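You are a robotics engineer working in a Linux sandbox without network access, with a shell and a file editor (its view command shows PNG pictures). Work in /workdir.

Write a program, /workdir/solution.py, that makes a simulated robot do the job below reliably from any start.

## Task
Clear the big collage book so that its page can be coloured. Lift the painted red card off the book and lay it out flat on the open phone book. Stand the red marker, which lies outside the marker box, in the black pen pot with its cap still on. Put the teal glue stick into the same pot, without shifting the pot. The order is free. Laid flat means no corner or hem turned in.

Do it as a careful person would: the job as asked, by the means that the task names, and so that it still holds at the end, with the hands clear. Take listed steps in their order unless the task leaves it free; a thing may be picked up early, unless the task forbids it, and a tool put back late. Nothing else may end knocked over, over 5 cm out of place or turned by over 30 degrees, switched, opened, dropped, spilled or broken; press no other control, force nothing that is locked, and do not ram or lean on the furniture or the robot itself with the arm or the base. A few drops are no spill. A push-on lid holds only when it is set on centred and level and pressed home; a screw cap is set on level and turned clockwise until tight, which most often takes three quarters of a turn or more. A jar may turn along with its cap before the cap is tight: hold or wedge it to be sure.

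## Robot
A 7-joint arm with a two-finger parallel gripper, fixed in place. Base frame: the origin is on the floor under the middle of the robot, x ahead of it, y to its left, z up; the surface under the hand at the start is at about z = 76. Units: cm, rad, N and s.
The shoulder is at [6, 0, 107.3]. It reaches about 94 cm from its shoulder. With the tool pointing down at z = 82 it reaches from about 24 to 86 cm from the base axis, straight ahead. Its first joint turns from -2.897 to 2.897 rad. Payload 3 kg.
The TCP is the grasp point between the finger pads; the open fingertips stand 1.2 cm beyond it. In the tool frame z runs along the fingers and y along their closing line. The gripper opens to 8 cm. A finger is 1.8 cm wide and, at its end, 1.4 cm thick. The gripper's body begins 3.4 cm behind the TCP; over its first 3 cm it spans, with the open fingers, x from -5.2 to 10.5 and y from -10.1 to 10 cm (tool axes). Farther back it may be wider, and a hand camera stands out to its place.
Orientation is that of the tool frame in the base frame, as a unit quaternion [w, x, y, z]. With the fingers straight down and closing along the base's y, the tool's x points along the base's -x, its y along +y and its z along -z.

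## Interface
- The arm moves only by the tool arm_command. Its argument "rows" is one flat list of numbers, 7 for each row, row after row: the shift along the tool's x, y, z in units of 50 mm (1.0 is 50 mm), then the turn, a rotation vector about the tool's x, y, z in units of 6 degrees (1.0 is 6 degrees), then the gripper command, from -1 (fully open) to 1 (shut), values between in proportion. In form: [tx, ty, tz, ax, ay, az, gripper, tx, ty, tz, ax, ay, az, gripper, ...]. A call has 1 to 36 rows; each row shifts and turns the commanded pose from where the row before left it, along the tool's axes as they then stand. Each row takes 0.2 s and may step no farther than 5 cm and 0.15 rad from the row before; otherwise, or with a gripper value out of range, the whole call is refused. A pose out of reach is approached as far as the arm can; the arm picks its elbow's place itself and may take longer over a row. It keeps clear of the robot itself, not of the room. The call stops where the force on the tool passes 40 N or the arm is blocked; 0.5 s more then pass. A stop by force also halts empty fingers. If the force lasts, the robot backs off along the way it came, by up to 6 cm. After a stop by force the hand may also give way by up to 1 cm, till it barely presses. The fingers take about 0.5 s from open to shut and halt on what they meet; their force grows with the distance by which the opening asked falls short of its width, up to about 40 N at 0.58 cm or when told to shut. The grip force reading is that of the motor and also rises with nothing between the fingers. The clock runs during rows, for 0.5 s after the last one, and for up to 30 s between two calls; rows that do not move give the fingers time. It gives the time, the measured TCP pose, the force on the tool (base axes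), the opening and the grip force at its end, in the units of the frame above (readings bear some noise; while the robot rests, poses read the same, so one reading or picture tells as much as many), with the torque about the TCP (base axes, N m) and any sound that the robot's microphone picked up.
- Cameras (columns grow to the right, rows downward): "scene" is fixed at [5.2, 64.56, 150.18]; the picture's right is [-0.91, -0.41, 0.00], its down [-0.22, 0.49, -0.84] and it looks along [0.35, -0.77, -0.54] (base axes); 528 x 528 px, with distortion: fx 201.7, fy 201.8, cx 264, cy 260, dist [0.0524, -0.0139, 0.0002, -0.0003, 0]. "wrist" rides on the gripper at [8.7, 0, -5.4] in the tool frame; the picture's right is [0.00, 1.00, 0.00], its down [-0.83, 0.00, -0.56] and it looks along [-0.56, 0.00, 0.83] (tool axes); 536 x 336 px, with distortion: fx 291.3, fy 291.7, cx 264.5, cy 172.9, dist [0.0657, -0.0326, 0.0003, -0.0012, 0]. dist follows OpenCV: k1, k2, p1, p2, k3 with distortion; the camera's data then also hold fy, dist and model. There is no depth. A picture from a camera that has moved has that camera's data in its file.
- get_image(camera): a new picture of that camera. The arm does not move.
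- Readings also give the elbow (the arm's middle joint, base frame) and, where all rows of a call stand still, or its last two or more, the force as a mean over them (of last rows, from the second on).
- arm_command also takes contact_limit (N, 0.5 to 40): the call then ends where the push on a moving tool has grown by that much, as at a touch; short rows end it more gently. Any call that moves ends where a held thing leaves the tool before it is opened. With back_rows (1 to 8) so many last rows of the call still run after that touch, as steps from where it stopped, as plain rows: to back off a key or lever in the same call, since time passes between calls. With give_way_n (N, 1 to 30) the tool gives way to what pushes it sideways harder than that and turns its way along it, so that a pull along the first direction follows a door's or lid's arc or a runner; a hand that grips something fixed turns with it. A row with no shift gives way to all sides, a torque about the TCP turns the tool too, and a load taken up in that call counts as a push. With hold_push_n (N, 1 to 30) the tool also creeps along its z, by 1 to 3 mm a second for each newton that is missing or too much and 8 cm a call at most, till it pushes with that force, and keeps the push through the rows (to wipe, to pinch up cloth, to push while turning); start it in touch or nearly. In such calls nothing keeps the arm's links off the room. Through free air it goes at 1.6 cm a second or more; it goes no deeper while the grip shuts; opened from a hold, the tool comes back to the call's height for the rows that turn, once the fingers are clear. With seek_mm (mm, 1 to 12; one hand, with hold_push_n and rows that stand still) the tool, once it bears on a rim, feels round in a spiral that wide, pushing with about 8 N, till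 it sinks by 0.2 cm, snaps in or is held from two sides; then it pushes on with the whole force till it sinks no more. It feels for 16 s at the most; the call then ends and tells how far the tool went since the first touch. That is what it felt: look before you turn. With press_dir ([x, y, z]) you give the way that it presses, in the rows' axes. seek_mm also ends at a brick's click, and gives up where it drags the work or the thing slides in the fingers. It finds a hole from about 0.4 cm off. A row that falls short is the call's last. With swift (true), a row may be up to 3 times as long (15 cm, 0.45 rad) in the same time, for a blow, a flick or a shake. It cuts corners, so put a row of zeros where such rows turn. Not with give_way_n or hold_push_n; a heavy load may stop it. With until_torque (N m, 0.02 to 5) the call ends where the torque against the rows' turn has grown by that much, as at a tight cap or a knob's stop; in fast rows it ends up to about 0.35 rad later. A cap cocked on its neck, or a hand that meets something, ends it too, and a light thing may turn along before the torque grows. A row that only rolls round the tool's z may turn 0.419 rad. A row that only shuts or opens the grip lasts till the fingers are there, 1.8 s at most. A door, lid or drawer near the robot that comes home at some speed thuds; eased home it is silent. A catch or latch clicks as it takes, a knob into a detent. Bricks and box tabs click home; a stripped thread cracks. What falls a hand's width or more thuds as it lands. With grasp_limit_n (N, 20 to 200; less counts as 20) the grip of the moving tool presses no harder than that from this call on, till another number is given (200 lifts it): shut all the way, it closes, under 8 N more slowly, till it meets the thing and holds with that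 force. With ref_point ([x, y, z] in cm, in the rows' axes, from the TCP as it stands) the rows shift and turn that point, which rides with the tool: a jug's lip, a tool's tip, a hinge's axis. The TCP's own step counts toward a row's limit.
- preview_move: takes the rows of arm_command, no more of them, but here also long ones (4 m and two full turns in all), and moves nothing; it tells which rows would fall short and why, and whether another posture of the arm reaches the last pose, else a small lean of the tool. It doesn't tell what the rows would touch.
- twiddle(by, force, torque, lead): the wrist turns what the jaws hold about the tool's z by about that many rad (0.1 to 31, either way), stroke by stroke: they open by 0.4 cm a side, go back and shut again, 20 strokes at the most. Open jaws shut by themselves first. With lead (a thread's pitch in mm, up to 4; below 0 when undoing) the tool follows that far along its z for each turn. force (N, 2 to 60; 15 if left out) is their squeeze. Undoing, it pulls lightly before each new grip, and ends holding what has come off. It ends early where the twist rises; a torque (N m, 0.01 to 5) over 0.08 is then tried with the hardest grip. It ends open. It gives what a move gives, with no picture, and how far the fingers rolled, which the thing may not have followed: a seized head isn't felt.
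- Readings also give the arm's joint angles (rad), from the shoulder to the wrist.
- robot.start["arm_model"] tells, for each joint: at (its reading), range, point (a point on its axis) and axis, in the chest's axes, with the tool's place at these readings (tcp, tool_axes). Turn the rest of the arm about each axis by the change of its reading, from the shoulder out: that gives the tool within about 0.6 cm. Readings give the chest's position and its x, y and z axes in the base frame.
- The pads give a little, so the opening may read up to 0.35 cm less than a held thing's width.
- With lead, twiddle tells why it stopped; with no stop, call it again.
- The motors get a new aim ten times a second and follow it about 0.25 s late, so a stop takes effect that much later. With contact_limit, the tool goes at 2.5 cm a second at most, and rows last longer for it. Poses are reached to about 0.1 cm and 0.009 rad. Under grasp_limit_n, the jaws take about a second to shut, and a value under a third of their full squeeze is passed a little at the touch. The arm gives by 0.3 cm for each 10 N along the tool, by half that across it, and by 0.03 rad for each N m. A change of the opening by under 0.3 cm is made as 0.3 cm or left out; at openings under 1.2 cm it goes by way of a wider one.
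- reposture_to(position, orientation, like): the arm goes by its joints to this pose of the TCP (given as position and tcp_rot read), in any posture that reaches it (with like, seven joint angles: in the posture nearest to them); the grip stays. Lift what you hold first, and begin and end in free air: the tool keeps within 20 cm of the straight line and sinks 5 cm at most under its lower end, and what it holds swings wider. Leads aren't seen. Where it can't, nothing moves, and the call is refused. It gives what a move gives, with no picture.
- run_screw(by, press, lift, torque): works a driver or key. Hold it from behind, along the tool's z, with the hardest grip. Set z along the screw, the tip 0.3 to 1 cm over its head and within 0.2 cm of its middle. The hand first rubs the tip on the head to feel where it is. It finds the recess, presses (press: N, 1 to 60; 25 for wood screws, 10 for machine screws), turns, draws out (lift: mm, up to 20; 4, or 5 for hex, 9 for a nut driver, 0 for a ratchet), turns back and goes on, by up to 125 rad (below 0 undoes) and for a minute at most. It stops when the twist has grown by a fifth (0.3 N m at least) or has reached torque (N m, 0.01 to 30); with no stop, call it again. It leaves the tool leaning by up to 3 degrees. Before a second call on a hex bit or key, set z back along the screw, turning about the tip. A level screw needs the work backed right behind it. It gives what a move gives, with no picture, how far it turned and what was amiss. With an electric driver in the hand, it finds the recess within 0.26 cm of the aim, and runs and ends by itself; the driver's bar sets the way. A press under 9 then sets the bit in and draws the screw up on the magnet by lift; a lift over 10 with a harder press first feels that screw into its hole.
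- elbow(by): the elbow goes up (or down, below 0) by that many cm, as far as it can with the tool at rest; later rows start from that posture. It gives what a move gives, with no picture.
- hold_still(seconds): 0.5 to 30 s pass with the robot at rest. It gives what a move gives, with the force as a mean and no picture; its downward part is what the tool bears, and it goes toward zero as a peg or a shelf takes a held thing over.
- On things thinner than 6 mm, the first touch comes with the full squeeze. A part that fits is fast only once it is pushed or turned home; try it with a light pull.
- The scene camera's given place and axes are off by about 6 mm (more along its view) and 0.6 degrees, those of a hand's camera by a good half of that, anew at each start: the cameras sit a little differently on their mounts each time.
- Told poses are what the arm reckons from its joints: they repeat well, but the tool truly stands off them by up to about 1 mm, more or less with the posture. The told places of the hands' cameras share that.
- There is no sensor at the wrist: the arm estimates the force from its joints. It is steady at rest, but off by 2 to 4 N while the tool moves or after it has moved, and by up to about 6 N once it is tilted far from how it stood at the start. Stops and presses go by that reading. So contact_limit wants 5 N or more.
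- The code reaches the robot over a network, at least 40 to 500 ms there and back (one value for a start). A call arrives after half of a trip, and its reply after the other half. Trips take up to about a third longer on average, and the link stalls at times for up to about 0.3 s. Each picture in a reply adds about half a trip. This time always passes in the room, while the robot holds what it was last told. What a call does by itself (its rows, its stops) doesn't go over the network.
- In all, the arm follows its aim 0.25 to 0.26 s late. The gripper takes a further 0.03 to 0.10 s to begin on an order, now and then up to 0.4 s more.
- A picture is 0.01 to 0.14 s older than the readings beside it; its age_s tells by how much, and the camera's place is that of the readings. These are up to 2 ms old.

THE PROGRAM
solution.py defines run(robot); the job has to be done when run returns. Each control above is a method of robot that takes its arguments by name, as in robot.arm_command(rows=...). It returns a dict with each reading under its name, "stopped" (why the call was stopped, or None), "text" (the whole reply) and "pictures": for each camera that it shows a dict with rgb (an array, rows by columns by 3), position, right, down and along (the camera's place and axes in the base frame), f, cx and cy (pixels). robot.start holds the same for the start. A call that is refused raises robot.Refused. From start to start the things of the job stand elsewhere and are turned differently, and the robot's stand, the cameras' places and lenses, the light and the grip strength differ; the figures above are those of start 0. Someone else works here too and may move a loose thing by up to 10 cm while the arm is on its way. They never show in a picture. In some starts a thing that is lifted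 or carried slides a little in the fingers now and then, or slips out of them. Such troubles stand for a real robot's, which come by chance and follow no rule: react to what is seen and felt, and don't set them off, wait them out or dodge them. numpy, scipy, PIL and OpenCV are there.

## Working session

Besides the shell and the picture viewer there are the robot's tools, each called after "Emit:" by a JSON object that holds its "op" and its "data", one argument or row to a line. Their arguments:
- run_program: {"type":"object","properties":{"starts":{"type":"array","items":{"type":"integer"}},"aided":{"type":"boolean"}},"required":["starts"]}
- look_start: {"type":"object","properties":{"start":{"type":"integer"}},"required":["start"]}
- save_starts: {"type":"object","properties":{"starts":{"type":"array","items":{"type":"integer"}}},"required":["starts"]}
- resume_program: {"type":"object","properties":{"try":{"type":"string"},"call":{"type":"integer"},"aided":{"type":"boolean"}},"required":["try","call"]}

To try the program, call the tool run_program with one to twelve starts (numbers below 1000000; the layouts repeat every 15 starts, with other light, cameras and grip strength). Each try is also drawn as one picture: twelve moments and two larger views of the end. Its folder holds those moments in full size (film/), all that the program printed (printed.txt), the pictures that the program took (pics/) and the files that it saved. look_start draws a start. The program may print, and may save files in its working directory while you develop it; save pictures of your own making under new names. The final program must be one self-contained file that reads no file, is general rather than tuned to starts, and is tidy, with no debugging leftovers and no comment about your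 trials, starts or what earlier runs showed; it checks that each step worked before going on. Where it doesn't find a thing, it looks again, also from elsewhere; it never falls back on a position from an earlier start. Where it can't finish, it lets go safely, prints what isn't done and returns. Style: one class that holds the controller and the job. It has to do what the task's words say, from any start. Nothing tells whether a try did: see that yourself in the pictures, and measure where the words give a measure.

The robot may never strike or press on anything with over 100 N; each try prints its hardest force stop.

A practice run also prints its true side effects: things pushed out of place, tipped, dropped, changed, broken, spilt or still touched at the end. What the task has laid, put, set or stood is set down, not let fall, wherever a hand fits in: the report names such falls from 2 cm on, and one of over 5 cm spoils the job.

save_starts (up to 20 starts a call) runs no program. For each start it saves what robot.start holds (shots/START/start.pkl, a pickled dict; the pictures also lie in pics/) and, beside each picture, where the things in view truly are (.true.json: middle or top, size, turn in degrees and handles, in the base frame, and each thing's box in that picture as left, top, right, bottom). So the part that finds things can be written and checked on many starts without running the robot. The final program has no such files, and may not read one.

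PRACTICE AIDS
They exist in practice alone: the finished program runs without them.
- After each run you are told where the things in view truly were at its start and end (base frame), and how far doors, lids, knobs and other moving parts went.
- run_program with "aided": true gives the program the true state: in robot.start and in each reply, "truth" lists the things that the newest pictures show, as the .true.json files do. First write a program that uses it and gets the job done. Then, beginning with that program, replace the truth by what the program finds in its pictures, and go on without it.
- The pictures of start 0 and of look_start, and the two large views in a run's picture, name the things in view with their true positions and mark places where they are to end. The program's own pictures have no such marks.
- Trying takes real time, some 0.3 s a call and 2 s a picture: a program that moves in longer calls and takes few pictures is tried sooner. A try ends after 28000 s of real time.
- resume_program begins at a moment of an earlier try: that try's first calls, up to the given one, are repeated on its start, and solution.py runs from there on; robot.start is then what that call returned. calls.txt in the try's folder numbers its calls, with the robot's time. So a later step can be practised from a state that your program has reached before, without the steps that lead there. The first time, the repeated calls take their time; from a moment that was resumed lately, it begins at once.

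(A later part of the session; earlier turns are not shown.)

Emit:
{"op": "run_program", "data": {
  "starts": [170,171,172,173,174,175,176,177]
}}

```text
start 170: the program ran to its end; ended at 257 s after 137 calls; force stops 0; side effects: none; picture: runs/049_start170/film.png
truly, at the start (base frame, cm): painted red card middle [65.0, 38.2, 78.2], its own corners [[57.9, 48.1, 78.1], [58.0, 28.1, 78.1], [72.2, 28.3, 78.1], [72.0, 48.2, 78.1]], 100% lying open; open phone book top [65.1, 14.6, 77.0], turned -90.0 degrees; red marker middle [42.0, 55.0, 76.9], turned -87.0 degrees; pot top [36.9, 39.6, 76.4], turned -145.0 degrees; teal glue stick middle [83.6, 23.8, 77.3], turned 153.0 degrees; pen pot middle [36.9, 39.6, 80.9], turned -145.0 degrees; old phone book middle [65.5, 15.5, 77.0], turned -90.0 degrees; top page of the phone book middle [65.1, 14.6, 77.0], its own corners [[51.4, 24.0, 77.0], [51.1, 5.4, 77.0], [78.8, 5.1, 77.0], [79.1, 23.7, 77.0]], 100% lying open; cap of the green marker middle [52.6, 50.9, 79.0], turned -179.0 degrees; cap of the blue marker middle [54.4, 51.0, 79.0], turned 0.0 degrees; quilt page of the glue book middle [65.7, 38.7, 78.1], turned to -0.0 degrees (shut 0.0, open 180.0); second page of the glue book middle [65.7, 38.7, 78.0], turned to -0.0 degrees (shut 0.0, open 180.0); third page of the glue book middle [65.7, 38.7, 77.9], turned to -0.0 degrees (shut 0.0, open 180.0); tuck flap of the marker box middle [61.0, 46.2, 78.8], turned to 94.0 degrees (shut 0.0, open 90.0); cap of the orange marker middle [56.2, 51.0, 79.0], turned 1.0 degrees; big glue book middle [66.3, 38.7, 77.1], turned -90.0 degrees
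truly, at the end (base frame, cm): painted red card middle [65.1, 14.5, 77.1], its own corners [[74.8, 22.0, 77.0], [54.8, 21.2, 77.0], [55.3, 7.0, 77.0], [75.3, 7.8, 77.0]], 100% lying open; open phone book top [65.1, 14.6, 77.0], turned -90.0 degrees; red marker middle [35.9, 40.2, 82.4], turned 154.0 degrees; pot top [36.9, 39.6, 76.4], turned -145.0 degrees; pen pot middle [36.9, 39.6, 80.9], turned -145.0 degrees; top page of the phone book middle [65.1, 14.6, 77.0], its own corners [[51.4, 24.0, 77.0], [51.1, 5.4, 77.0], [78.8, 5.1, 77.0], [79.1, 23.7, 77.0]], 100% lying open; old phone book middle [65.5, 15.5, 77.0], turned -90.0 degrees; torn snippet of cream paper middle [66.9, 7.6, 77.0], its own corners [[66.2, 8.4, 77.0], [66.0, 7.3, 77.0], [67.6, 6.9, 77.0], [67.9, 8.0, 77.0]], 100% lying open; quilt page of the glue book middle [65.6, 38.6, 78.1], turned to -0.0 degrees (shut 0.0, open 180.0); striped paper tape middle [59.5, 2.3, 76.7], turned -90.0 degrees; second page of the glue book middle [65.6, 38.6, 78.0], turned to -0.0 degrees (shut 0.0, open 180.0); third page of the glue book middle [65.6, 38.6, 77.9], turned to -0.0 degrees (shut 0.0, open 180.0); green cutting mat middle [69.8, 35.0, 76.1], turned -90.0 degrees; big glue book middle [66.3, 38.7, 77.1], turned -90.0 degrees; tuck flap of the marker box middle [61.0, 46.2, 78.8], turned to 94.0 degrees (shut 0.0, open 90.0); knob of the teal glue stick middle [37.1, 38.9, 84.6], turned to 180.0 degrees (shut 0.0, open 720.0)
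truly, parts that move: quilt page of the glue book turns from 0 (shut) to 180 (open) degrees: -0 at the start, -0 to -0 on the way, -0 at the end; second page of the glue book turns from 0 (shut) to 180 (open) degrees: -0 at the start, -0 to -0 on the way, -0 at the end; third page of the glue book turns from 0 (shut) to 180 (open) degrees: -0 at the start, -0 to -0 on the way, -0 at the end; tuck flap of the marker box turns from 0 (shut) to 90 (open) degrees: 94 at the start, 94 to 94 on the way, 94 at the end; lid of the marker box turns from 0 (shut) to 180 (open) degrees: 74 at the start, 74 to 74.1 on the way, 74.1 at the end; knob of the teal glue stick turns from 0 (shut) to 720 (open) degrees: 180 at the start, 180 to 180 on the way, 180 at the end; knob of the plum glue stick turns from 0 (shut) to 720 (open) degrees: 180 at the start, 180 to 180 on the way, 180 at the end

start 171: the program ran to its end; ended at 254 s after 139 calls; force stops 0; side effects: none; picture: runs/049_start171/film.png
truly, at the start (base frame, cm): painted red card middle [65.0, 38.2, 78.2], its own corners [[57.9, 48.1, 78.1], [58.0, 28.1, 78.1], [72.2, 28.3, 78.1], [72.0, 48.2, 78.1]], 100% lying open; open phone book top [65.1, 14.6, 77.0], turned -90.0 degrees; red marker middle [42.0, 55.0, 76.9], turned -87.0 degrees; teal glue stick middle [83.6, 23.8, 77.3], turned 153.0 degrees; pen pot middle [35.4, 17.7, 80.9], turned 119.0 degrees; top page of the phone book middle [65.1, 14.6, 77.0], its own corners [[51.4, 24.0, 77.0], [51.1, 5.4, 77.0], [78.8, 5.1, 77.0], [79.1, 23.7, 77.0]], 100% lying open; old phone book middle [65.5, 15.5, 77.0], turned -90.0 degrees; striped paper tape middle [59.5, 2.3, 76.7], turned -90.0 degrees; torn snippet of cream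 paper middle [66.9, 7.6, 77.0], its own corners [[66.2, 8.4, 77.0], [66.0, 7.3, 77.0], [67.6, 6.9, 77.0], [67.9, 8.0, 77.0]], 100% lying open; quilt page of the glue book middle [65.7, 38.7, 78.1], turned to -0.0 degrees (shut 0.0, open 180.0); second page of the glue book middle [65.7, 38.7, 78.0], turned to -0.0 degrees (shut 0.0, open 180.0); third page of the glue book middle [65.7, 38.7, 77.9], turned to -0.0 degrees (shut 0.0, open 180.0); big glue book middle [66.3, 38.7, 77.1], turned -90.0 degrees
truly, at the end (base frame, cm): painted red card middle [65.1, 14.4, 77.1], its own corners [[75.1, 21.4, 77.0], [55.1, 21.5, 77.0], [55.0, 7.3, 77.0], [75.0, 7.3, 77.0]], 100% lying open; open phone book top [65.1, 14.6, 77.0], turned -90.0 degrees; red marker middle [34.5, 15.9, 82.9], turned 83.0 degrees; pot top [35.4, 17.7, 76.4], turned 119.0 degrees; teal glue stick middle [34.9, 18.1, 80.8], turned 122.0 degrees; pen pot middle [35.4, 17.7, 80.9], turned 119.0 degrees; top page of the phone book middle [65.1, 14.6, 77.0], its own corners [[51.4, 24.0, 77.0], [51.1, 5.4, 77.0], [78.8, 5.1, 77.0], [79.1, 23.7, 77.0]], 100% lying open; old phone book middle [65.5, 15.5, 77.0], turned -90.0 degrees; torn snippet of cream paper middle [66.9, 7.6, 77.0], its own corners [[66.2, 8.4, 77.0], [66.0, 7.3, 77.0], [67.6, 6.9, 77.0], [67.9, 8.0, 77.0]], 100% lying open; cap of the red marker middle [34.5, 15.9, 88.0], turned 83.0 degrees; striped paper tape middle [59.5, 2.3, 76.7], turned -90.0 degrees; quilt page of the glue book middle [65.6, 38.6, 78.1], turned to -0.0 degrees (shut 0.0, open 180.0); second page of the glue book middle [65.6, 38.6, 78.0], turned to -0.0 degrees (shut 0.0, open 180.0); third page of the glue book middle [65.6, 38.6, 77.9], turned to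 -0.0 degrees (shut 0.0, open 180.0); green cutting mat middle [69.8, 35.0, 76.1], turned -90.0 degrees; big glue book middle [66.2, 38.7, 77.1], turned -90.0 degrees
truly, parts that move: quilt page of the glue book turns from 0 (shut) to 180 (open) degrees: -0 at the start, -0 to -0 on the way, -0 at the end; second page of the glue book turns from 0 (shut) to 180 (open) degrees: -0 at the start, -0 to -0 on the way, -0 at the end; third page of the glue book turns from 0 (shut) to 180 (open) degrees: -0 at the start, -0 to -0 on the way, -0 at the end; tuck flap of the marker box turns from 0 (shut) to 90 (open) degrees: 94 at the start, 94 to 94 on the way, 94 at the end; lid of the marker box turns from 0 (shut) to 180 (open) degrees: 74 at the start, 74 to 74.1 on the way, 74.1 at the end; knob of the teal glue stick turns from 0 (shut) to 720 (open) degrees: 180 at the start, 180 to 180 on the way, 180 at the end; knob of the plum glue stick turns from 0 (shut) to 720 (open) degrees: 180 at the start, 180 to 180 on the way, 180 at the end

start 172: the program ran to its end; ended at 257 s after 137 calls; force stops 0; side effects: none; picture: runs/049_start172/film.png
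truly, at the start (base frame, cm): painted red card middle [65.0, 38.2, 78.2], its own corners [[57.8, 48.1, 78.1], [58.0, 28.1, 78.1], [72.2, 28.3, 78.1], [72.0, 48.3, 78.1]], 100% lying open; open phone book top [65.1, 14.6, 77.0], turned -90.0 degrees; red marker middle [41.9, 55.0, 76.9], turned -87.0 degrees; pot top [38.2, 45.7, 76.4], turned 68.0 degrees; teal glue stick middle [83.6, 23.8, 77.3], turned 153.0 degrees; pen pot middle [38.2, 45.7, 80.9], turned 68.0 degrees; striped paper tape middle [59.5, 2.3, 76.7], turned -90.0 degrees; torn snippet of cream paper middle [66.9, 7.6, 77.0], its own corners [[66.2, 8.4, 77.0], [66.0, 7.3, 77.0], [67.6, 6.9, 77.0], [67.9, 8.0, 77.0]], 100% lying open; top page of the phone book middle [65.1, 14.6, 77.0], its own corners [[51.4, 24.1, 77.0], [51.1, 5.4, 77.0], [78.8, 5.1, 77.0], [79.1, 23.7, 77.0]], 100% lying open; old phone book middle [65.5, 15.5, 77.0], turned -90.0 degrees
truly, at the end (base frame, cm): painted red card middle [64.8, 14.3, 77.1], its own corners [[74.8, 21.4, 77.0], [54.8, 21.4, 77.0], [54.8, 7.2, 77.0], [74.8, 7.2, 77.0]], 100% lying open; open phone book top [65.1, 14.6, 77.0], turned -90.0 degrees; teal glue stick middle [38.3, 45.1, 80.9], turned 107.0 degrees; pen pot middle [38.2, 45.7, 80.9], turned 68.0 degrees; top page of the phone book middle [65.1, 14.6, 77.0], its own corners [[51.4, 24.1, 77.0], [51.1, 5.4, 77.0], [78.8, 5.1, 77.0], [79.1, 23.7, 77.0]], 100% lying open; old phone book middle [65.5, 15.5, 77.0], turned -90.0 degrees; striped paper tape middle [59.5, 2.3, 76.7], turned -90.0 degrees; quilt page of the glue book middle [65.6, 38.7, 78.1], turned to -0.0 degrees (shut 0.0, open 180.0); second page of the glue book middle [65.6, 38.7, 78.0], turned to -0.0 degrees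 (shut 0.0, open 180.0); third page of the glue book middle [65.6, 38.7, 77.9], turned to -0.0 degrees (shut 0.0, open 180.0); green cutting mat middle [69.8, 35.0, 76.1], turned -90.0 degrees; big glue book middle [66.3, 38.7, 77.1], turned -90.0 degrees; tuck flap of the marker box middle [61.0, 46.2, 78.8], turned to 94.0 degrees (shut 0.0, open 90.0); blue paper tape middle [76.0, -2.0, 76.7], turned -90.0 degrees; lid of the marker box middle [61.0, 47.9, 78.4], turned to 74.1 degrees (shut 0.0, open 180.0); knob of the teal glue stick middle [38.3, 45.1, 84.6], turned to 180.0 degrees (shut 0.0, open 720.0)
truly, parts that move: quilt page of the glue book turns from 0 (shut) to 180 (open) degrees: -0 at the start, -0 to -0 on the way, -0 at the end; second page of the glue book turns from 0 (shut) to 180 (open) degrees: -0 at the start, -0 to -0 on the way, -0 at the end; third page of the glue book turns from 0 (shut) to 180 (open) degrees: -0 at the start, -0 to -0 on the way, -0 at the end; tuck flap of the marker box turns from 0 (shut) to 90 (open) degrees: 94 at the start, 94 to 94 on the way, 94 at the end; lid of the marker box turns from 0 (shut) to 180 (open) degrees: 74 at the start, 74 to 74.1 on the way, 74.1 at the end; knob of the teal glue stick turns from 0 (shut) to 720 (open) degrees: 180 at the start, 180 to 180 on the way, 180 at the end; knob of the plum glue stick turns from 0 (shut) to 720 (open) degrees: 180 at the start, 180 to 180 on the way, 180 at the end

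start 173: the program ran to its end; ended at 260 s after 139 calls; force stops 0; side effects: none; picture: runs/049_start173/film.png
truly, at the start (base frame, cm): painted red card middle [65.0, 38.2, 78.2], its own corners [[57.9, 48.1, 78.1], [58.0, 28.1, 78.1], [72.2, 28.3, 78.1], [72.0, 48.2, 78.1]], 100% lying open; open phone book top [65.1, 14.6, 77.0], turned -90.0 degrees; red marker middle [42.0, 55.0, 76.9], turned -87.0 degrees; pot top [41.1, 17.2, 76.4], turned -61.0 degrees; teal glue stick middle [83.6, 23.8, 77.3], turned 153.0 degrees; pen pot middle [41.1, 17.2, 80.9], turned -61.0 degrees
truly, at the end (base frame, cm): painted red card middle [65.0, 14.0, 77.1], its own corners [[75.0, 21.1, 77.0], [55.0, 21.1, 77.0], [55.1, 6.9, 77.0], [75.1, 7.0, 77.0]], 100% lying open; open phone book top [65.1, 14.6, 77.0], turned -90.0 degrees; red marker middle [42.9, 17.8, 82.9], turned 130.0 degrees; pot top [41.1, 17.2, 76.4], turned -61.0 degrees; teal glue stick middle [41.1, 17.1, 80.9], turned 79.0 degrees; pen pot middle [41.1, 17.2, 80.9], turned -61.0 degrees; cap of the red marker middle [42.9, 17.8, 88.0], turned 130.0 degrees; top page of the phone book middle [65.1, 14.6, 77.0], its own corners [[51.4, 24.0, 77.0], [51.1, 5.4, 77.0], [78.8, 5.1, 77.0], [79.1, 23.7, 77.0]], 100% lying open; old phone book middle [65.5, 15.5, 77.0], turned -90.0 degrees; knob of the teal glue stick middle [41.1, 17.1, 84.6], turned to 180.0 degrees (shut 0.0, open 720.0); striped paper tape middle [59.5, 2.3, 76.7], turned -90.0 degrees; quilt page of the glue book middle [65.6, 38.7, 78.1], turned to -0.0 degrees (shut 0.0, open 180.0); second page of the glue book middle [65.6, 38.6, 78.0], turned to -0.0 degrees (shut 0.0, open 180.0); third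 page of the glue book middle [65.6, 38.6, 77.9], turned to -0.0 degrees (shut 0.0, open 180.0); green cutting mat middle [69.8, 35.0, 76.1], turned -90.0 degrees; big glue book middle [66.3, 38.7, 77.1], turned -90.0 degrees
truly, parts that move: quilt page of the glue book turns from 0 (shut) to 180 (open) degrees: -0 at the start, -0 to -0 on the way, -0 at the end; second page of the glue book turns from 0 (shut) to 180 (open) degrees: -0 at the start, -0 to -0 on the way, -0 at the end; third page of the glue book turns from 0 (shut) to 180 (open) degrees: -0 at the start, -0 to -0 on the way, -0 at the end; tuck flap of the marker box turns from 0 (shut) to 90 (open) degrees: 94 at the start, 94 to 94 on the way, 94 at the end; lid of the marker box turns from 0 (shut) to 180 (open) degrees: 74 at the start, 74 to 74.1 on the way, 74.1 at the end; knob of the teal glue stick turns from 0 (shut) to 720 (open) degrees: 180 at the start, 180 to 180 on the way, 180 at the end; knob of the plum glue stick turns from 0 (shut) to 720 (open) degrees: 180 at the start, 180 to 180 on the way, 180 at the end

start 174: the program ran to its end; ended at 300 s after 139 calls; force stops 0; side effects: none; picture: runs/049_start174/film.png
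truly, at the start (base frame, cm): painted red card middle [65.0, 38.2, 78.2], its own corners [[57.9, 48.1, 78.1], [58.0, 28.1, 78.1], [72.2, 28.3, 78.1], [72.0, 48.2, 78.1]], 100% lying open; open phone book top [65.1, 14.6, 77.0], turned -90.0 degrees; red marker middle [42.0, 55.0, 76.9], turned -87.0 degrees; teal glue stick middle [83.6, 23.8, 77.3], turned 153.0 degrees; pen pot middle [41.1, 26.5, 80.9], turned -83.0 degrees; striped paper tape middle [59.5, 2.3, 76.7], turned -90.0 degrees; top page of the phone book middle [65.1, 14.6, 77.0], its own corners [[51.4, 24.0, 77.0], [51.1, 5.4, 77.0], [78.8, 5.1, 77.0], [79.1, 23.7, 77.0]], 100% lying open; old phone book middle [65.5, 15.5, 77.0], turned -90.0 degrees; torn snippet of cream paper middle [66.9, 7.6, 77.0], its own corners [[66.2, 8.4, 77.0], [66.0, 7.3, 77.0], [67.6, 6.9, 77.0], [67.9, 8.0, 77.0]], 100% lying open
truly, at the end (base frame, cm): painted red card middle [64.9, 14.5, 77.1], its own corners [[75.3, 21.0, 77.0], [55.3, 22.1, 77.0], [54.5, 8.0, 77.0], [74.4, 6.8, 77.0]], 100% lying open; open phone book top [65.1, 14.6, 77.0], turned -90.0 degrees; red marker middle [40.9, 28.3, 82.9], turned -157.0 degrees; pot top [41.1, 26.5, 76.4], turned -83.0 degrees; teal glue stick middle [41.5, 25.5, 80.9], turned 95.0 degrees; pen pot middle [41.1, 26.5, 80.9], turned -83.0 degrees; cap of the red marker middle [40.9, 28.3, 88.0], turned -157.0 degrees; top page of the phone book middle [65.1, 14.6, 77.0], its own corners [[51.4, 24.0, 77.0], [51.1, 5.4, 77.0], [78.8, 5.1, 77.0], [79.1, 23.7, 77.0]], 100% lying open; old phone book middle [65.5, 15.5, 77.0], turned -90.0 degrees; knob of the teal glue stick middle [41.5, 25.5, 84.6], turned to 180.0 degrees (shut 0.0, open 720.0); quilt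 page of the glue book middle [65.6, 38.6, 78.1], turned to -0.0 degrees (shut 0.0, open 180.0); striped paper tape middle [59.5, 2.3, 76.7], turned -90.0 degrees; second page of the glue book middle [65.6, 38.6, 78.0], turned to -0.0 degrees (shut 0.0, open 180.0); third page of the glue book middle [65.6, 38.6, 77.9], turned to -0.0 degrees (shut 0.0, open 180.0); green cutting mat middle [69.8, 35.0, 76.1], turned -90.0 degrees; big glue book middle [66.2, 38.7, 77.1], turned -90.0 degrees
truly, parts that move: quilt page of the glue book turns from 0 (shut) to 180 (open) degrees: -0 at the start, -0 to -0 on the way, -0 at the end; second page of the glue book turns from 0 (shut) to 180 (open) degrees: -0 at the start, -0 to -0 on the way, -0 at the end; third page of the glue book turns from 0 (shut) to 180 (open) degrees: -0 at the start, -0 to -0 on the way, -0 at the end; tuck flap of the marker box turns from 0 (shut) to 90 (open) degrees: 94 at the start, 94 to 94 on the way, 94 at the end; lid of the marker box turns from 0 (shut) to 180 (open) degrees: 74 at the start, 74 to 74.1 on the way, 74.1 at the end; knob of the teal glue stick turns from 0 (shut) to 720 (open) degrees: 180 at the start, 180 to 180 on the way, 180 at the end; knob of the plum glue stick turns from 0 (shut) to 720 (open) degrees: 180 at the start, 180 to 180 on the way, 180 at the end

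start 175: the program ran to its end; ended at 275 s after 141 calls; force stops 0; side effects: none; picture: runs/049_start175/film.png
truly, at the start (base frame, cm): painted red card middle [65.0, 38.2, 78.2], its own corners [[57.9, 48.1, 78.1], [58.0, 28.1, 78.1], [72.2, 28.3, 78.1], [72.0, 48.2, 78.1]], 100% lying open; open phone book top [65.1, 14.6, 77.0], turned -90.0 degrees; red marker middle [42.0, 55.0, 76.9], turned -87.0 degrees; pot top [35.3, 18.2, 76.4], turned 5.0 degrees; teal glue stick middle [83.6, 23.8, 77.3], turned 153.0 degrees; pen pot middle [35.3, 18.2, 80.9], turned 5.0 degrees; old phone book middle [65.5, 15.5, 77.0], turned -90.0 degrees; top page of the phone book middle [65.1, 14.6, 77.0], its own corners [[51.4, 24.0, 77.0], [51.1, 5.4, 77.0], [78.8, 5.1, 77.0], [79.1, 23.7, 77.0]], 100% lying open; cap of the green marker middle [52.6, 50.9, 79.0], turned -179.0 degrees; cap of the blue marker middle [54.4, 51.0, 79.0], turned 0.0 degrees
truly, at the end (base frame, cm): painted red card middle [64.8, 14.0, 77.1], its own corners [[74.9, 21.0, 77.0], [54.9, 21.2, 77.0], [54.7, 7.1, 77.0], [74.7, 6.8, 77.0]], 100% lying open; open phone book top [65.1, 14.6, 77.0], turned -90.0 degrees; red marker middle [33.8, 18.6, 82.5], turned -154.0 degrees; pot top [35.3, 18.2, 76.4], turned 5.0 degrees; teal glue stick middle [35.4, 17.9, 80.9], turned 108.0 degrees; pen pot middle [35.3, 18.2, 80.9], turned 5.0 degrees; top page of the phone book middle [65.1, 14.6, 77.0], its own corners [[51.4, 24.0, 77.0], [51.1, 5.4, 77.0], [78.8, 5.1, 77.0], [79.1, 23.7, 77.0]], 100% lying open; old phone book middle [65.5, 15.5, 77.0], turned -90.0 degrees; striped paper tape middle [59.5, 2.3, 76.7], turned -90.0 degrees; quilt page of the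 glue book middle [65.7, 38.7, 78.1], turned to -0.0 degrees (shut 0.0, open 180.0); second page of the glue book middle [65.7, 38.7, 78.0], turned to -0.0 degrees (shut 0.0, open 180.0); knob of the teal glue stick middle [35.4, 17.9, 84.6], turned to 180.0 degrees (shut 0.0, open 720.0); third page of the glue book middle [65.7, 38.7, 77.9], turned to -0.0 degrees (shut 0.0, open 180.0); green cutting mat middle [69.8, 35.0, 76.1], turned -90.0 degrees; big glue book middle [66.3, 38.7, 77.1], turned -90.0 degrees; cap of the red marker middle [32.5, 16.6, 87.0], turned -154.0 degrees
truly, parts that move: quilt page of the glue book turns from 0 (shut) to 180 (open) degrees: -0 at the start, -0 to -0 on the way, -0 at the end; second page of the glue book turns from 0 (shut) to 180 (open) degrees: -0 at the start, -0 to -0 on the way, -0 at the end; third page of the glue book turns from 0 (shut) to 180 (open) degrees: -0 at the start, -0 to -0 on the way, -0 at the end; tuck flap of the marker box turns from 0 (shut) to 90 (open) degrees: 94 at the start, 94 to 94 on the way, 94 at the end; lid of the marker box turns from 0 (shut) to 180 (open) degrees: 74 at the start, 74 to 74.1 on the way, 74.1 at the end; knob of the teal glue stick turns from 0 (shut) to 720 (open) degrees: 180 at the start, 180 to 180 on the way, 180 at the end; knob of the plum glue stick turns from 0 (shut) to 720 (open) degrees: 180 at the start, 180 to 180 on the way, 180 at the end

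start 176: the program ran to its end; ended at 308 s after 138 calls; force stops 0; side effects: none; picture: runs/049_start176/film.png
truly, at the start (base frame, cm): painted red card middle [65.0, 38.2, 78.2], its own corners [[57.8, 48.1, 78.1], [58.0, 28.1, 78.1], [72.2, 28.3, 78.1], [72.0, 48.3, 78.1]], 100% lying open; open phone book top [65.1, 14.6, 77.0], turned -90.0 degrees; red marker middle [41.9, 55.0, 76.9], turned -87.0 degrees; pot top [39.7, 47.5, 76.4], turned -80.0 degrees; teal glue stick middle [83.6, 23.8, 77.3], turned 153.0 degrees; pen pot middle [39.7, 47.5, 80.9], turned -80.0 degrees
truly, at the end (base frame, cm): painted red card middle [65.0, 14.0, 77.1], its own corners [[75.0, 21.1, 77.0], [55.0, 21.1, 77.0], [55.0, 7.0, 77.0], [75.0, 6.9, 77.0]], 100% lying open; open phone book top [65.1, 14.6, 77.0], turned -90.0 degrees; red marker middle [38.1, 48.0, 82.7], turned 108.0 degrees; pot top [39.7, 47.5, 76.4], turned -79.0 degrees; teal glue stick middle [40.0, 46.8, 80.9], turned 109.0 degrees; pen pot middle [39.7, 47.5, 80.9], turned -79.0 degrees; top page of the phone book middle [65.1, 14.6, 77.0], its own corners [[51.4, 24.1, 77.0], [51.1, 5.4, 77.0], [78.8, 5.1, 77.0], [79.1, 23.7, 77.0]], 100% lying open; old phone book middle [65.5, 15.5, 77.0], turned -90.0 degrees; striped paper tape middle [59.5, 2.3, 76.7], turned -90.0 degrees; quilt page of the glue book middle [65.6, 38.7, 78.1], turned to -0.0 degrees (shut 0.0, open 180.0); second page of the glue book middle [65.6, 38.7, 78.0], turned to -0.0 degrees (shut 0.0, open 180.0); third page of the glue book middle [65.6, 38.7, 77.9], turned to -0.0 degrees (shut 0.0, open 180.0); green cutting mat middle [69.8, 35.0, 76.1], turned -90.0 degrees; big glue book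 middle [66.2, 38.7, 77.1], turned -90.0 degrees; tuck flap of the marker box middle [61.0, 46.2, 78.8], turned to 94.0 degrees (shut 0.0, open 90.0); blue paper tape middle [76.0, -2.0, 76.7], turned -90.0 degrees
truly, parts that move: quilt page of the glue book turns from 0 (shut) to 180 (open) degrees: -0 at the start, -0 to -0 on the way, -0 at the end; second page of the glue book turns from 0 (shut) to 180 (open) degrees: -0 at the start, -0 to -0 on the way, -0 at the end; third page of the glue book turns from 0 (shut) to 180 (open) degrees: -0 at the start, -0 to -0 on the way, -0 at the end; tuck flap of the marker box turns from 0 (shut) to 90 (open) degrees: 94 at the start, 94 to 94 on the way, 94 at the end; lid of the marker box turns from 0 (shut) to 180 (open) degrees: 74 at the start, 74 to 74.1 on the way, 74.1 at the end; knob of the teal glue stick turns from 0 (shut) to 720 (open) degrees: 180 at the start, 180 to 180.3 on the way, 180.3 at the end; knob of the plum glue stick turns from 0 (shut) to 720 (open) degrees: 180 at the start, 180 to 180 on the way, 180 at the end

start 177: the program ran to its end; ended at 286 s after 163 calls; force stops 0; side effects: none; picture: runs/049_start177/film.png
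truly, at the start (base frame, cm): painted red card middle [70.0, 33.2, 78.2], its own corners [[62.9, 43.1, 78.1], [63.0, 23.1, 78.1], [77.2, 23.3, 78.1], [77.0, 43.2, 78.1]], 100% lying open; open phone book top [70.1, 9.6, 77.0], turned -90.0 degrees; red marker middle [47.0, 50.0, 76.9], turned -87.0 degrees; pot top [45.8, 15.8, 76.4], turned 27.0 degrees; teal glue stick middle [88.6, 18.8, 77.3], turned 153.0 degrees; pen pot middle [45.8, 15.8, 80.9], turned 27.0 degrees; striped paper tape middle [64.5, -2.7, 76.7], turned -90.0 degrees; torn snippet of cream paper middle [71.9, 2.6, 77.0], its own corners [[71.2, 3.4, 77.0], [71.0, 2.3, 77.0], [72.6, 1.9, 77.0], [72.9, 3.0, 77.0]], 100% lying open; top page of the phone book middle [70.1, 9.5, 77.0], its own corners [[56.4, 19.0, 77.0], [56.1, 0.4, 77.0], [83.8, 0.0, 77.0], [84.1, 18.7, 77.0]], 100% lying open
truly, at the end (base frame, cm): painted red card middle [70.0, 9.0, 77.1], its own corners [[80.0, 16.1, 77.0], [60.0, 16.1, 77.0], [60.0, 2.0, 77.0], [80.0, 1.9, 77.0]], 100% lying open; open phone book top [70.1, 9.6, 77.0], turned -90.0 degrees; red marker middle [44.5, 16.3, 82.6], turned 151.0 degrees; pot top [45.8, 15.8, 76.4], turned 27.0 degrees; teal glue stick middle [45.7, 14.9, 80.9], turned 80.0 degrees; pen pot middle [45.8, 15.8, 80.9], turned 27.0 degrees; knob of the teal glue stick middle [45.7, 14.9, 84.6], turned to 180.0 degrees (shut 0.0, open 720.0); cap of the red marker middle [42.4, 15.6, 87.2], turned 151.0 degrees; top page of the phone book middle [70.1, 9.5, 77.0], its own corners [[56.4, 19.0, 77.0], [56.1, 0.4, 77.0], [83.8, 0.0, 77.0], [84.1, 18.7, 77.0]], 100% lying open; old phone book middle [70.5, 10.5, 77.0], turned -90.0 degrees; striped paper tape middle [64.5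, -2.7, 76.7], turned -90.0 degrees; cap of the teal glue stick middle [45.7, 14.9, 77.6], turned 80.0 degrees; quilt page of the glue book middle [70.6, 33.7, 78.1], turned to -0.0 degrees (shut 0.0, open 180.0); second page of the glue book middle [70.6, 33.7, 78.0], turned to -0.0 degrees (shut 0.0, open 180.0); third page of the glue book middle [70.6, 33.7, 77.9], turned to -0.0 degrees (shut 0.0, open 180.0); green cutting mat middle [74.8, 30.0, 76.1], turned -90.0 degrees
truly, parts that move: tuck flap of the marker box turns from 0 (shut) to 90 (open) degrees: 94 at the start, 94 to 94 on the way, 94 at the end; quilt page of the glue book turns from 0 (shut) to 180 (open) degrees: -0 at the start, -0 to -0 on the way, -0 at the end; second page of the glue book turns from 0 (shut) to 180 (open) degrees: -0 at the start, -0 to -0 on the way, -0 at the end; third page of the glue book turns from 0 (shut) to 180 (open) degrees: -0 at the start, -0 to -0 on the way, -0 at the end; lid of the marker box turns from 0 (shut) to 180 (open) degrees: 74 at the start, 74 to 74.1 on the way, 74.1 at the end; knob of the teal glue stick turns from 0 (shut) to 720 (open) degrees: 180 at the start, 180 to 180 on the way, 180 at the end; knob of the plum glue stick turns from 0 (shut) to 720 (open) degrees: 180 at the start, 180 to 180 on the way, 180 at the end; stapler arm turns from 0 (shut) to 7 (open) degrees: -0 at the start, -0 to -0 on the way, -0 at the end
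```

```bash
cd /workdir && for s in 170 171 172 173 174 175 176 177; do echo "== $s: printed: $(wc -c < runs/049_start$s/printed.txt) bytes; pics: $(ls runs/049_start$s/pics/*.png | wc -l)"; cat runs/049_start$s/printed.txt; done; ls runs/049_start172/pics/*.png | tail -8; ls runs/049_start177/pics/*.png | xargs -n1 basename | tr '\n' ' '; cat dev/pp.py
```

```text
== 170: printed: 0 bytes; pics: 36
== 171: printed: 0 bytes; pics: 35
== 172: printed: 0 bytes; pics: 36
== 173: printed: 0 bytes; pics: 36
== 174: printed: 0 bytes; pics: 36
== 175: printed: 0 bytes; pics: 36
== 176: printed: 0 bytes; pics: 36
== 177: printed: 0 bytes; pics: 43
runs/049_start172/pics/132_wrist.png
runs/049_start172/pics/139_wrist.png
runs/049_start172/pics/143_wrist.png
runs/049_start172/pics/147_wrist.png
runs/049_start172/pics/150_wrist.png
runs/049_start172/pics/161_wrist.png
runs/049_start172/pics/163_wrist.png
runs/049_start172/pics/165_wrist.png
000_scene.png 000_wrist.png 003_wrist.png 006_wrist.png 009_wrist.png 012_wrist.png 015_wrist.png 017_wrist.png 022_wrist.png 024_wrist.png 026_wrist.png 032_wrist.png 047_wrist.png 050_wrist.png 052_wrist.png 059_wrist.png 080_wrist.png 082_wrist.png 084_wrist.png 090_wrist.png 097_wrist.png 105_wrist.png 108_wrist.png 110_wrist.png 112_wrist.png 114_wrist.png 120_wrist.png 127_wrist.png 131_wrist.png 135_wrist.png 138_wrist.png 149_wrist.png 151_wrist.png 153_wrist.png 155_wrist.png 161_wrist.png 167_wrist.png 172_wrist.png 175_wrist.png 179_wrist.png 189_wrist.png 191_wrist.png 193_wrist.png import sys,cv2,numpy as np
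cols=int(sys.argv[1]); sc=float(sys.argv[2]); ims=[]
for f in sys.argv[3:]:
    a=cv2.resize(cv2.imread(f),None,fx=sc,fy=sc,interpolation=cv2.INTER_AREA)
    cv2.putText(a,f.split('/')[1][4:]+' '+f.split('/')[-1][:3],(4,14),0,0.45,(0,255,255),1); ims.append(a)
while len(ims)%cols: ims.append(ims[0]*0)
cv2.imwrite('/workdir/dev/m.png',np.vstack([np.hstack(ims[i:i+cols]) for i in range(0,len(ims),cols)]))
```

View /workdir/runs/049_start172/film.png

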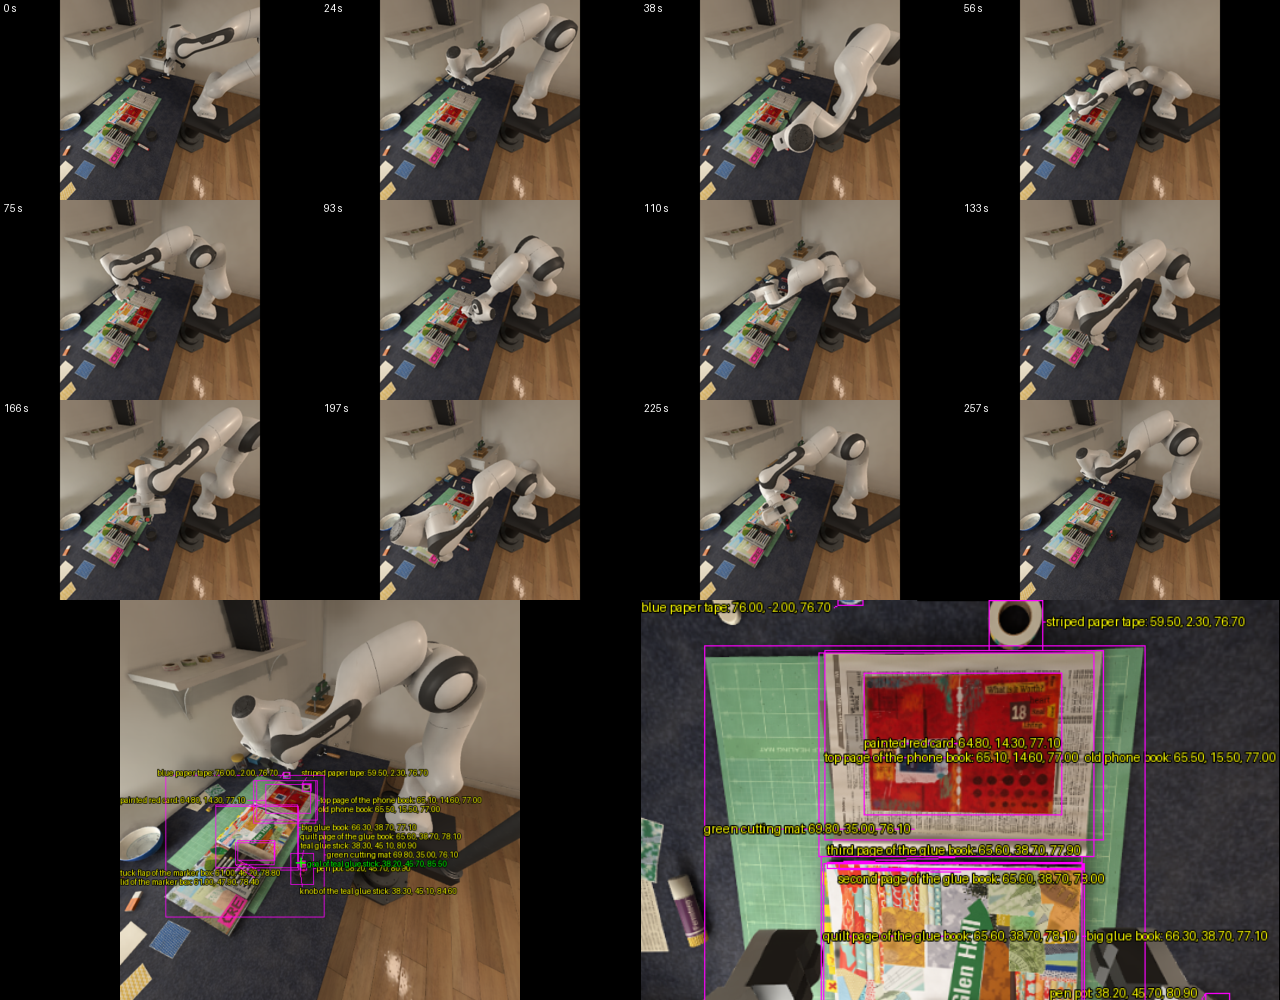

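```bash
cd /workdir && F=""; for s in 170 171 172 173 174 175 176 177; do F="$F $(ls runs/049_start$s/pics/*_wrist.png | tail -3 | head -2 | tr '\n' ' ')"; done; python dev/pp.py 4 0.7 $F && cp dev/m.png dev/m1.png; python dev/pp.py 4 0.7 $(for n in 105 108 110 112 114 120 127 131 135 138 149 151 153 155 161 167 172 175 179 189; do echo runs/049_start177/pics/${n}_wrist.png; done) && cp dev/m.png dev/m2.png
```

```text
(no output)
```

View /workdir/dev/m1.png

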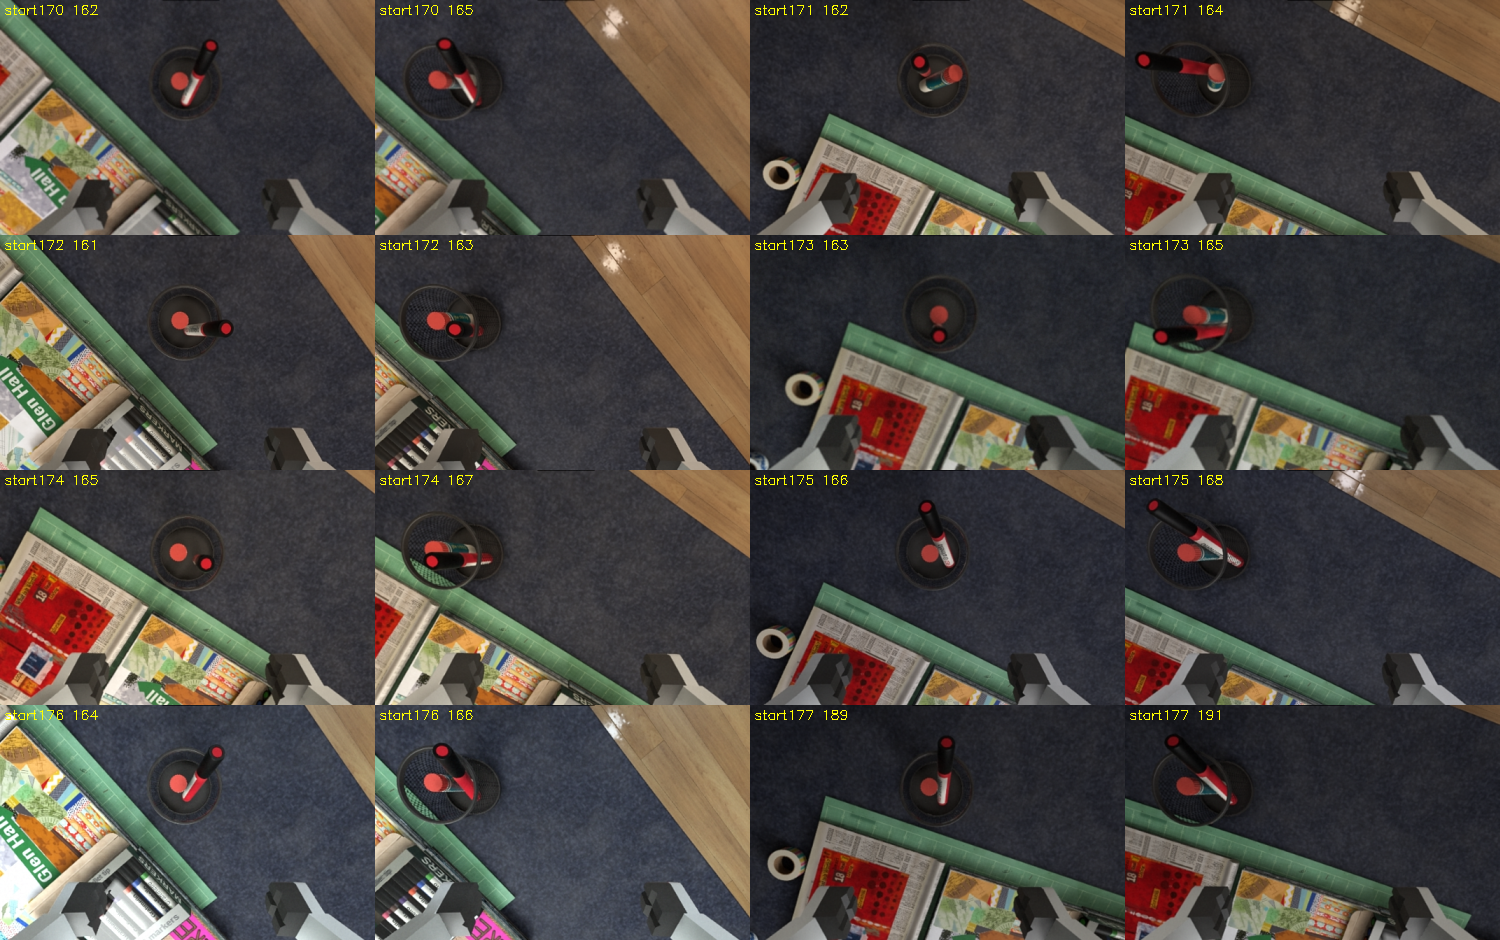

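View /workdir/dev/m2.png

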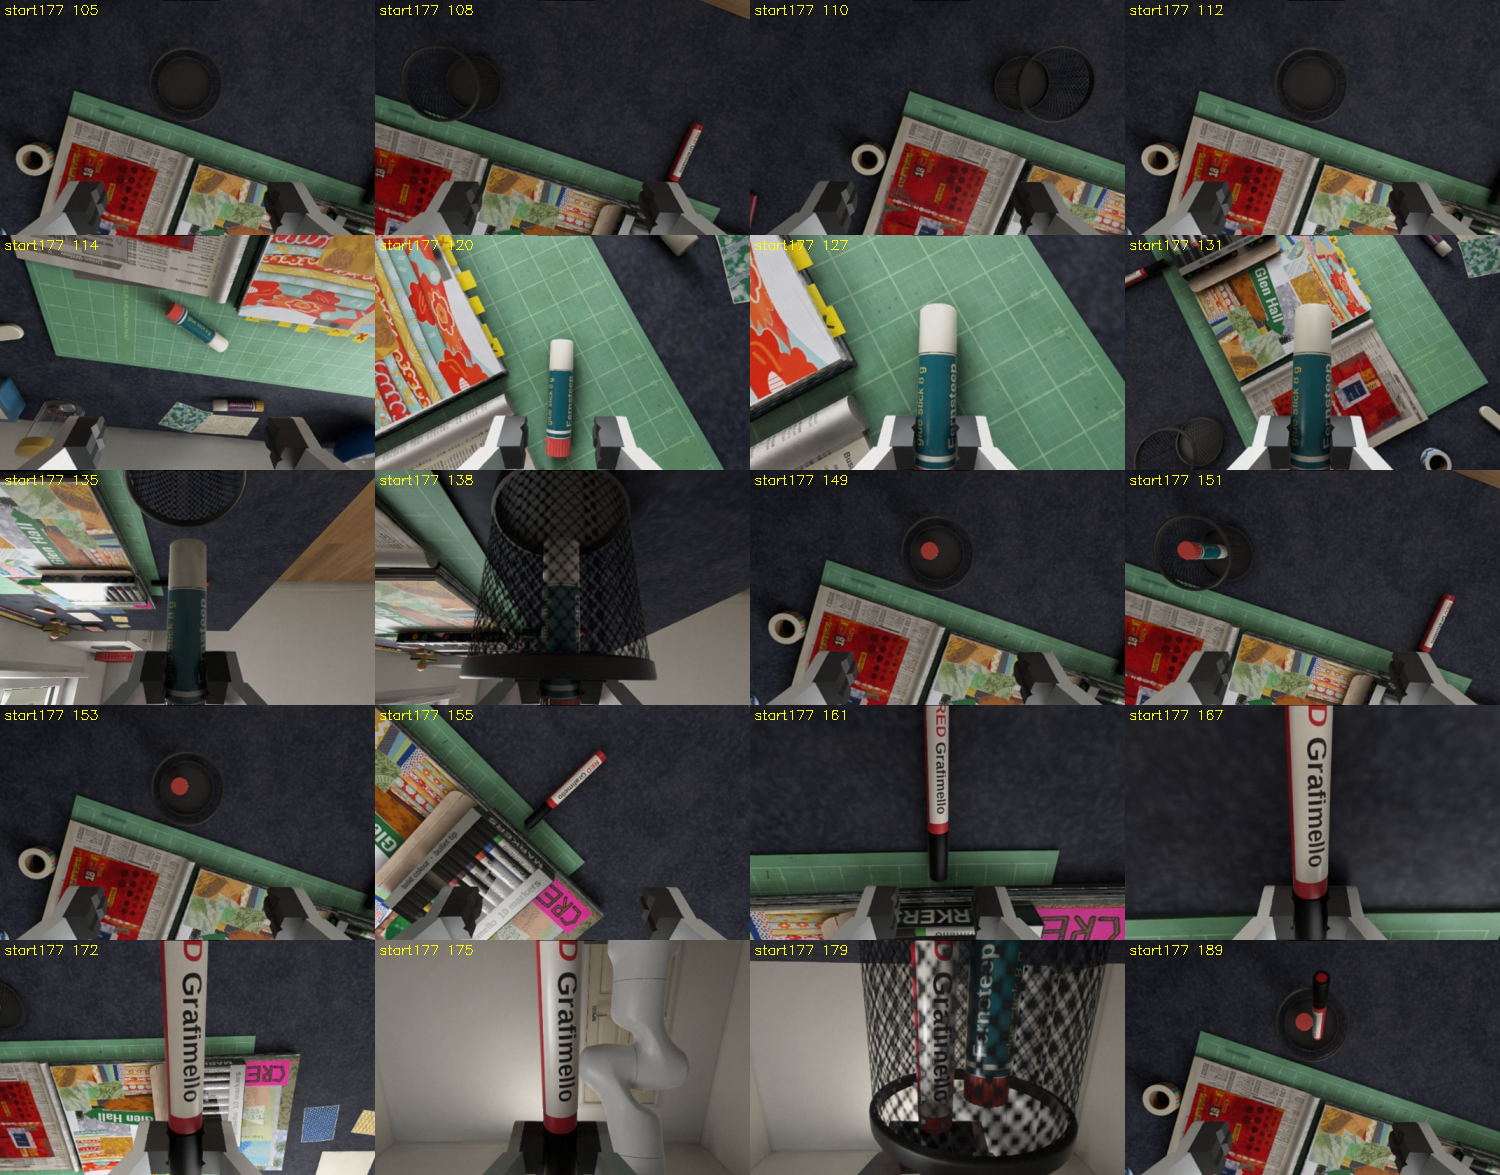

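```bash
cd /workdir && python dev/pp.py 4 0.7 $(for n in 003 006 009 012 015 017 022 024 026 032 047 050 052 059 080 082 084 090 097 193; do echo runs/049_start177/pics/${n}_wrist.png; done); ls runs/049_start173/pics/*.png | xargs -n1 basename | tr '\n' ' '; echo; head -100 runs/049_start177/calls.txt | cut -c1-160
```

```text
000_scene.png 000_wrist.png 003_wrist.png 006_wrist.png 009_wrist.png 012_wrist.png 015_wrist.png 017_wrist.png 022_wrist.png 024_wrist.png 027_wrist.png 033_wrist.png 047_wrist.png 052_wrist.png 055_wrist.png 061_wrist.png 082_wrist.png 084_wrist.png 087_wrist.png 093_wrist.png 100_wrist.png 104_wrist.png 108_wrist.png 112_wrist.png 122_wrist.png 124_wrist.png 126_wrist.png 129_wrist.png 134_wrist.png 141_wrist.png 145_wrist.png 149_wrist.png 152_wrist.png 163_wrist.png 165_wrist.png 167_wrist.png 
1 1.2 s arm_command
2 3.5 s arm_command
3 3.5 s get_image
4 10.1 s arm_command
5 10.1 s get_image
6 17.5 s arm_command
7 17.5 s get_image
8 26.3 s arm_command
9 26.3 s get_image
10 35.7 s arm_command
11 35.8 s get_image
12 38.8 s arm_command
13 38.9 s get_image
14 39.9 s arm_command
15 43.1 s reposture_to
16 44.2 s arm_command
17 44.3 s get_image
18 46.4 s arm_command
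19 46.4 s get_image
20 47.9 s arm_command
21 48.0 s get_image
22 49.4 s arm_command
23 50.2 s arm_command
24 52.1 s reposture_to
25 53.5 s arm_command
26 53.5 s get_image
27 54.8 s arm_command
28 57.5 s arm_command
29 58.8 s arm_command
30 61.8 s arm_command
31 64.7 s arm_command
32 67.7 s arm_command
33 70.5 s arm_command
34 71.8 s arm_command
35 73.5 s arm_command
36 75.7 s arm_command
37 75.7 s get_image
38 79.7 s arm_command
39 79.8 s get_image
40 82.8 s arm_command
41 82.9 s get_image
42 84.2 s arm_command
43 85.1 s arm_command
44 89.8 s reposture_to
45 91.2 s arm_command
46 91.2 s get_image
47 96.1 s arm_command
48 97.8 s arm_command
49 99.6 s arm_command
50 102.1 s arm_command
51 103.7 s arm_command
52 107.0 s arm_command
53 112.4 s arm_command
54 115.8 s arm_command
55 118.1 s arm_command
56 121.0 s arm_command
57 123.4 s arm_command
58 125.2 s arm_command
59 126.3 s arm_command
60 129.3 s reposture_to
61 130.3 s arm_command
62 130.3 s get_image
63 133.1 s arm_command
64 133.2 s get_image
65 135.6 s arm_command
66 135.7 s get_image
67 137.4 s arm_command
68 138.7 s arm_command
69 141.8 s reposture_to
70 143.7 s arm_command
71 143.8 s get_image
72 144.6 s arm_command
73 147.1 s arm_command
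74 150.1 s arm_command
75 150.9 s arm_command
76 152.2 s arm_command
77 152.3 s get_image
78 153.6 s arm_command
79 155.3 s arm_command
80 157.3 s arm_command
81 159.0 s arm_command
82 162.1 s reposture_to
83 163.1 s arm_command
84 163.1 s get_image
85 164.6 s arm_command
86 164.6 s get_image
87 166.6 s arm_command
88 166.7 s get_image
89 168.1 s arm_command
90 168.1 s get_image
91 170.6 s arm_command
92 170.6 s get_image
93 172.3 s arm_command
94 173.4 s arm_command
95 176.6 s reposture_to
96 178.5 s arm_command
97 178.5 s get_image
98 179.3 s arm_command
99 181.8 s arm_command
100 185.0 s arm_command
```

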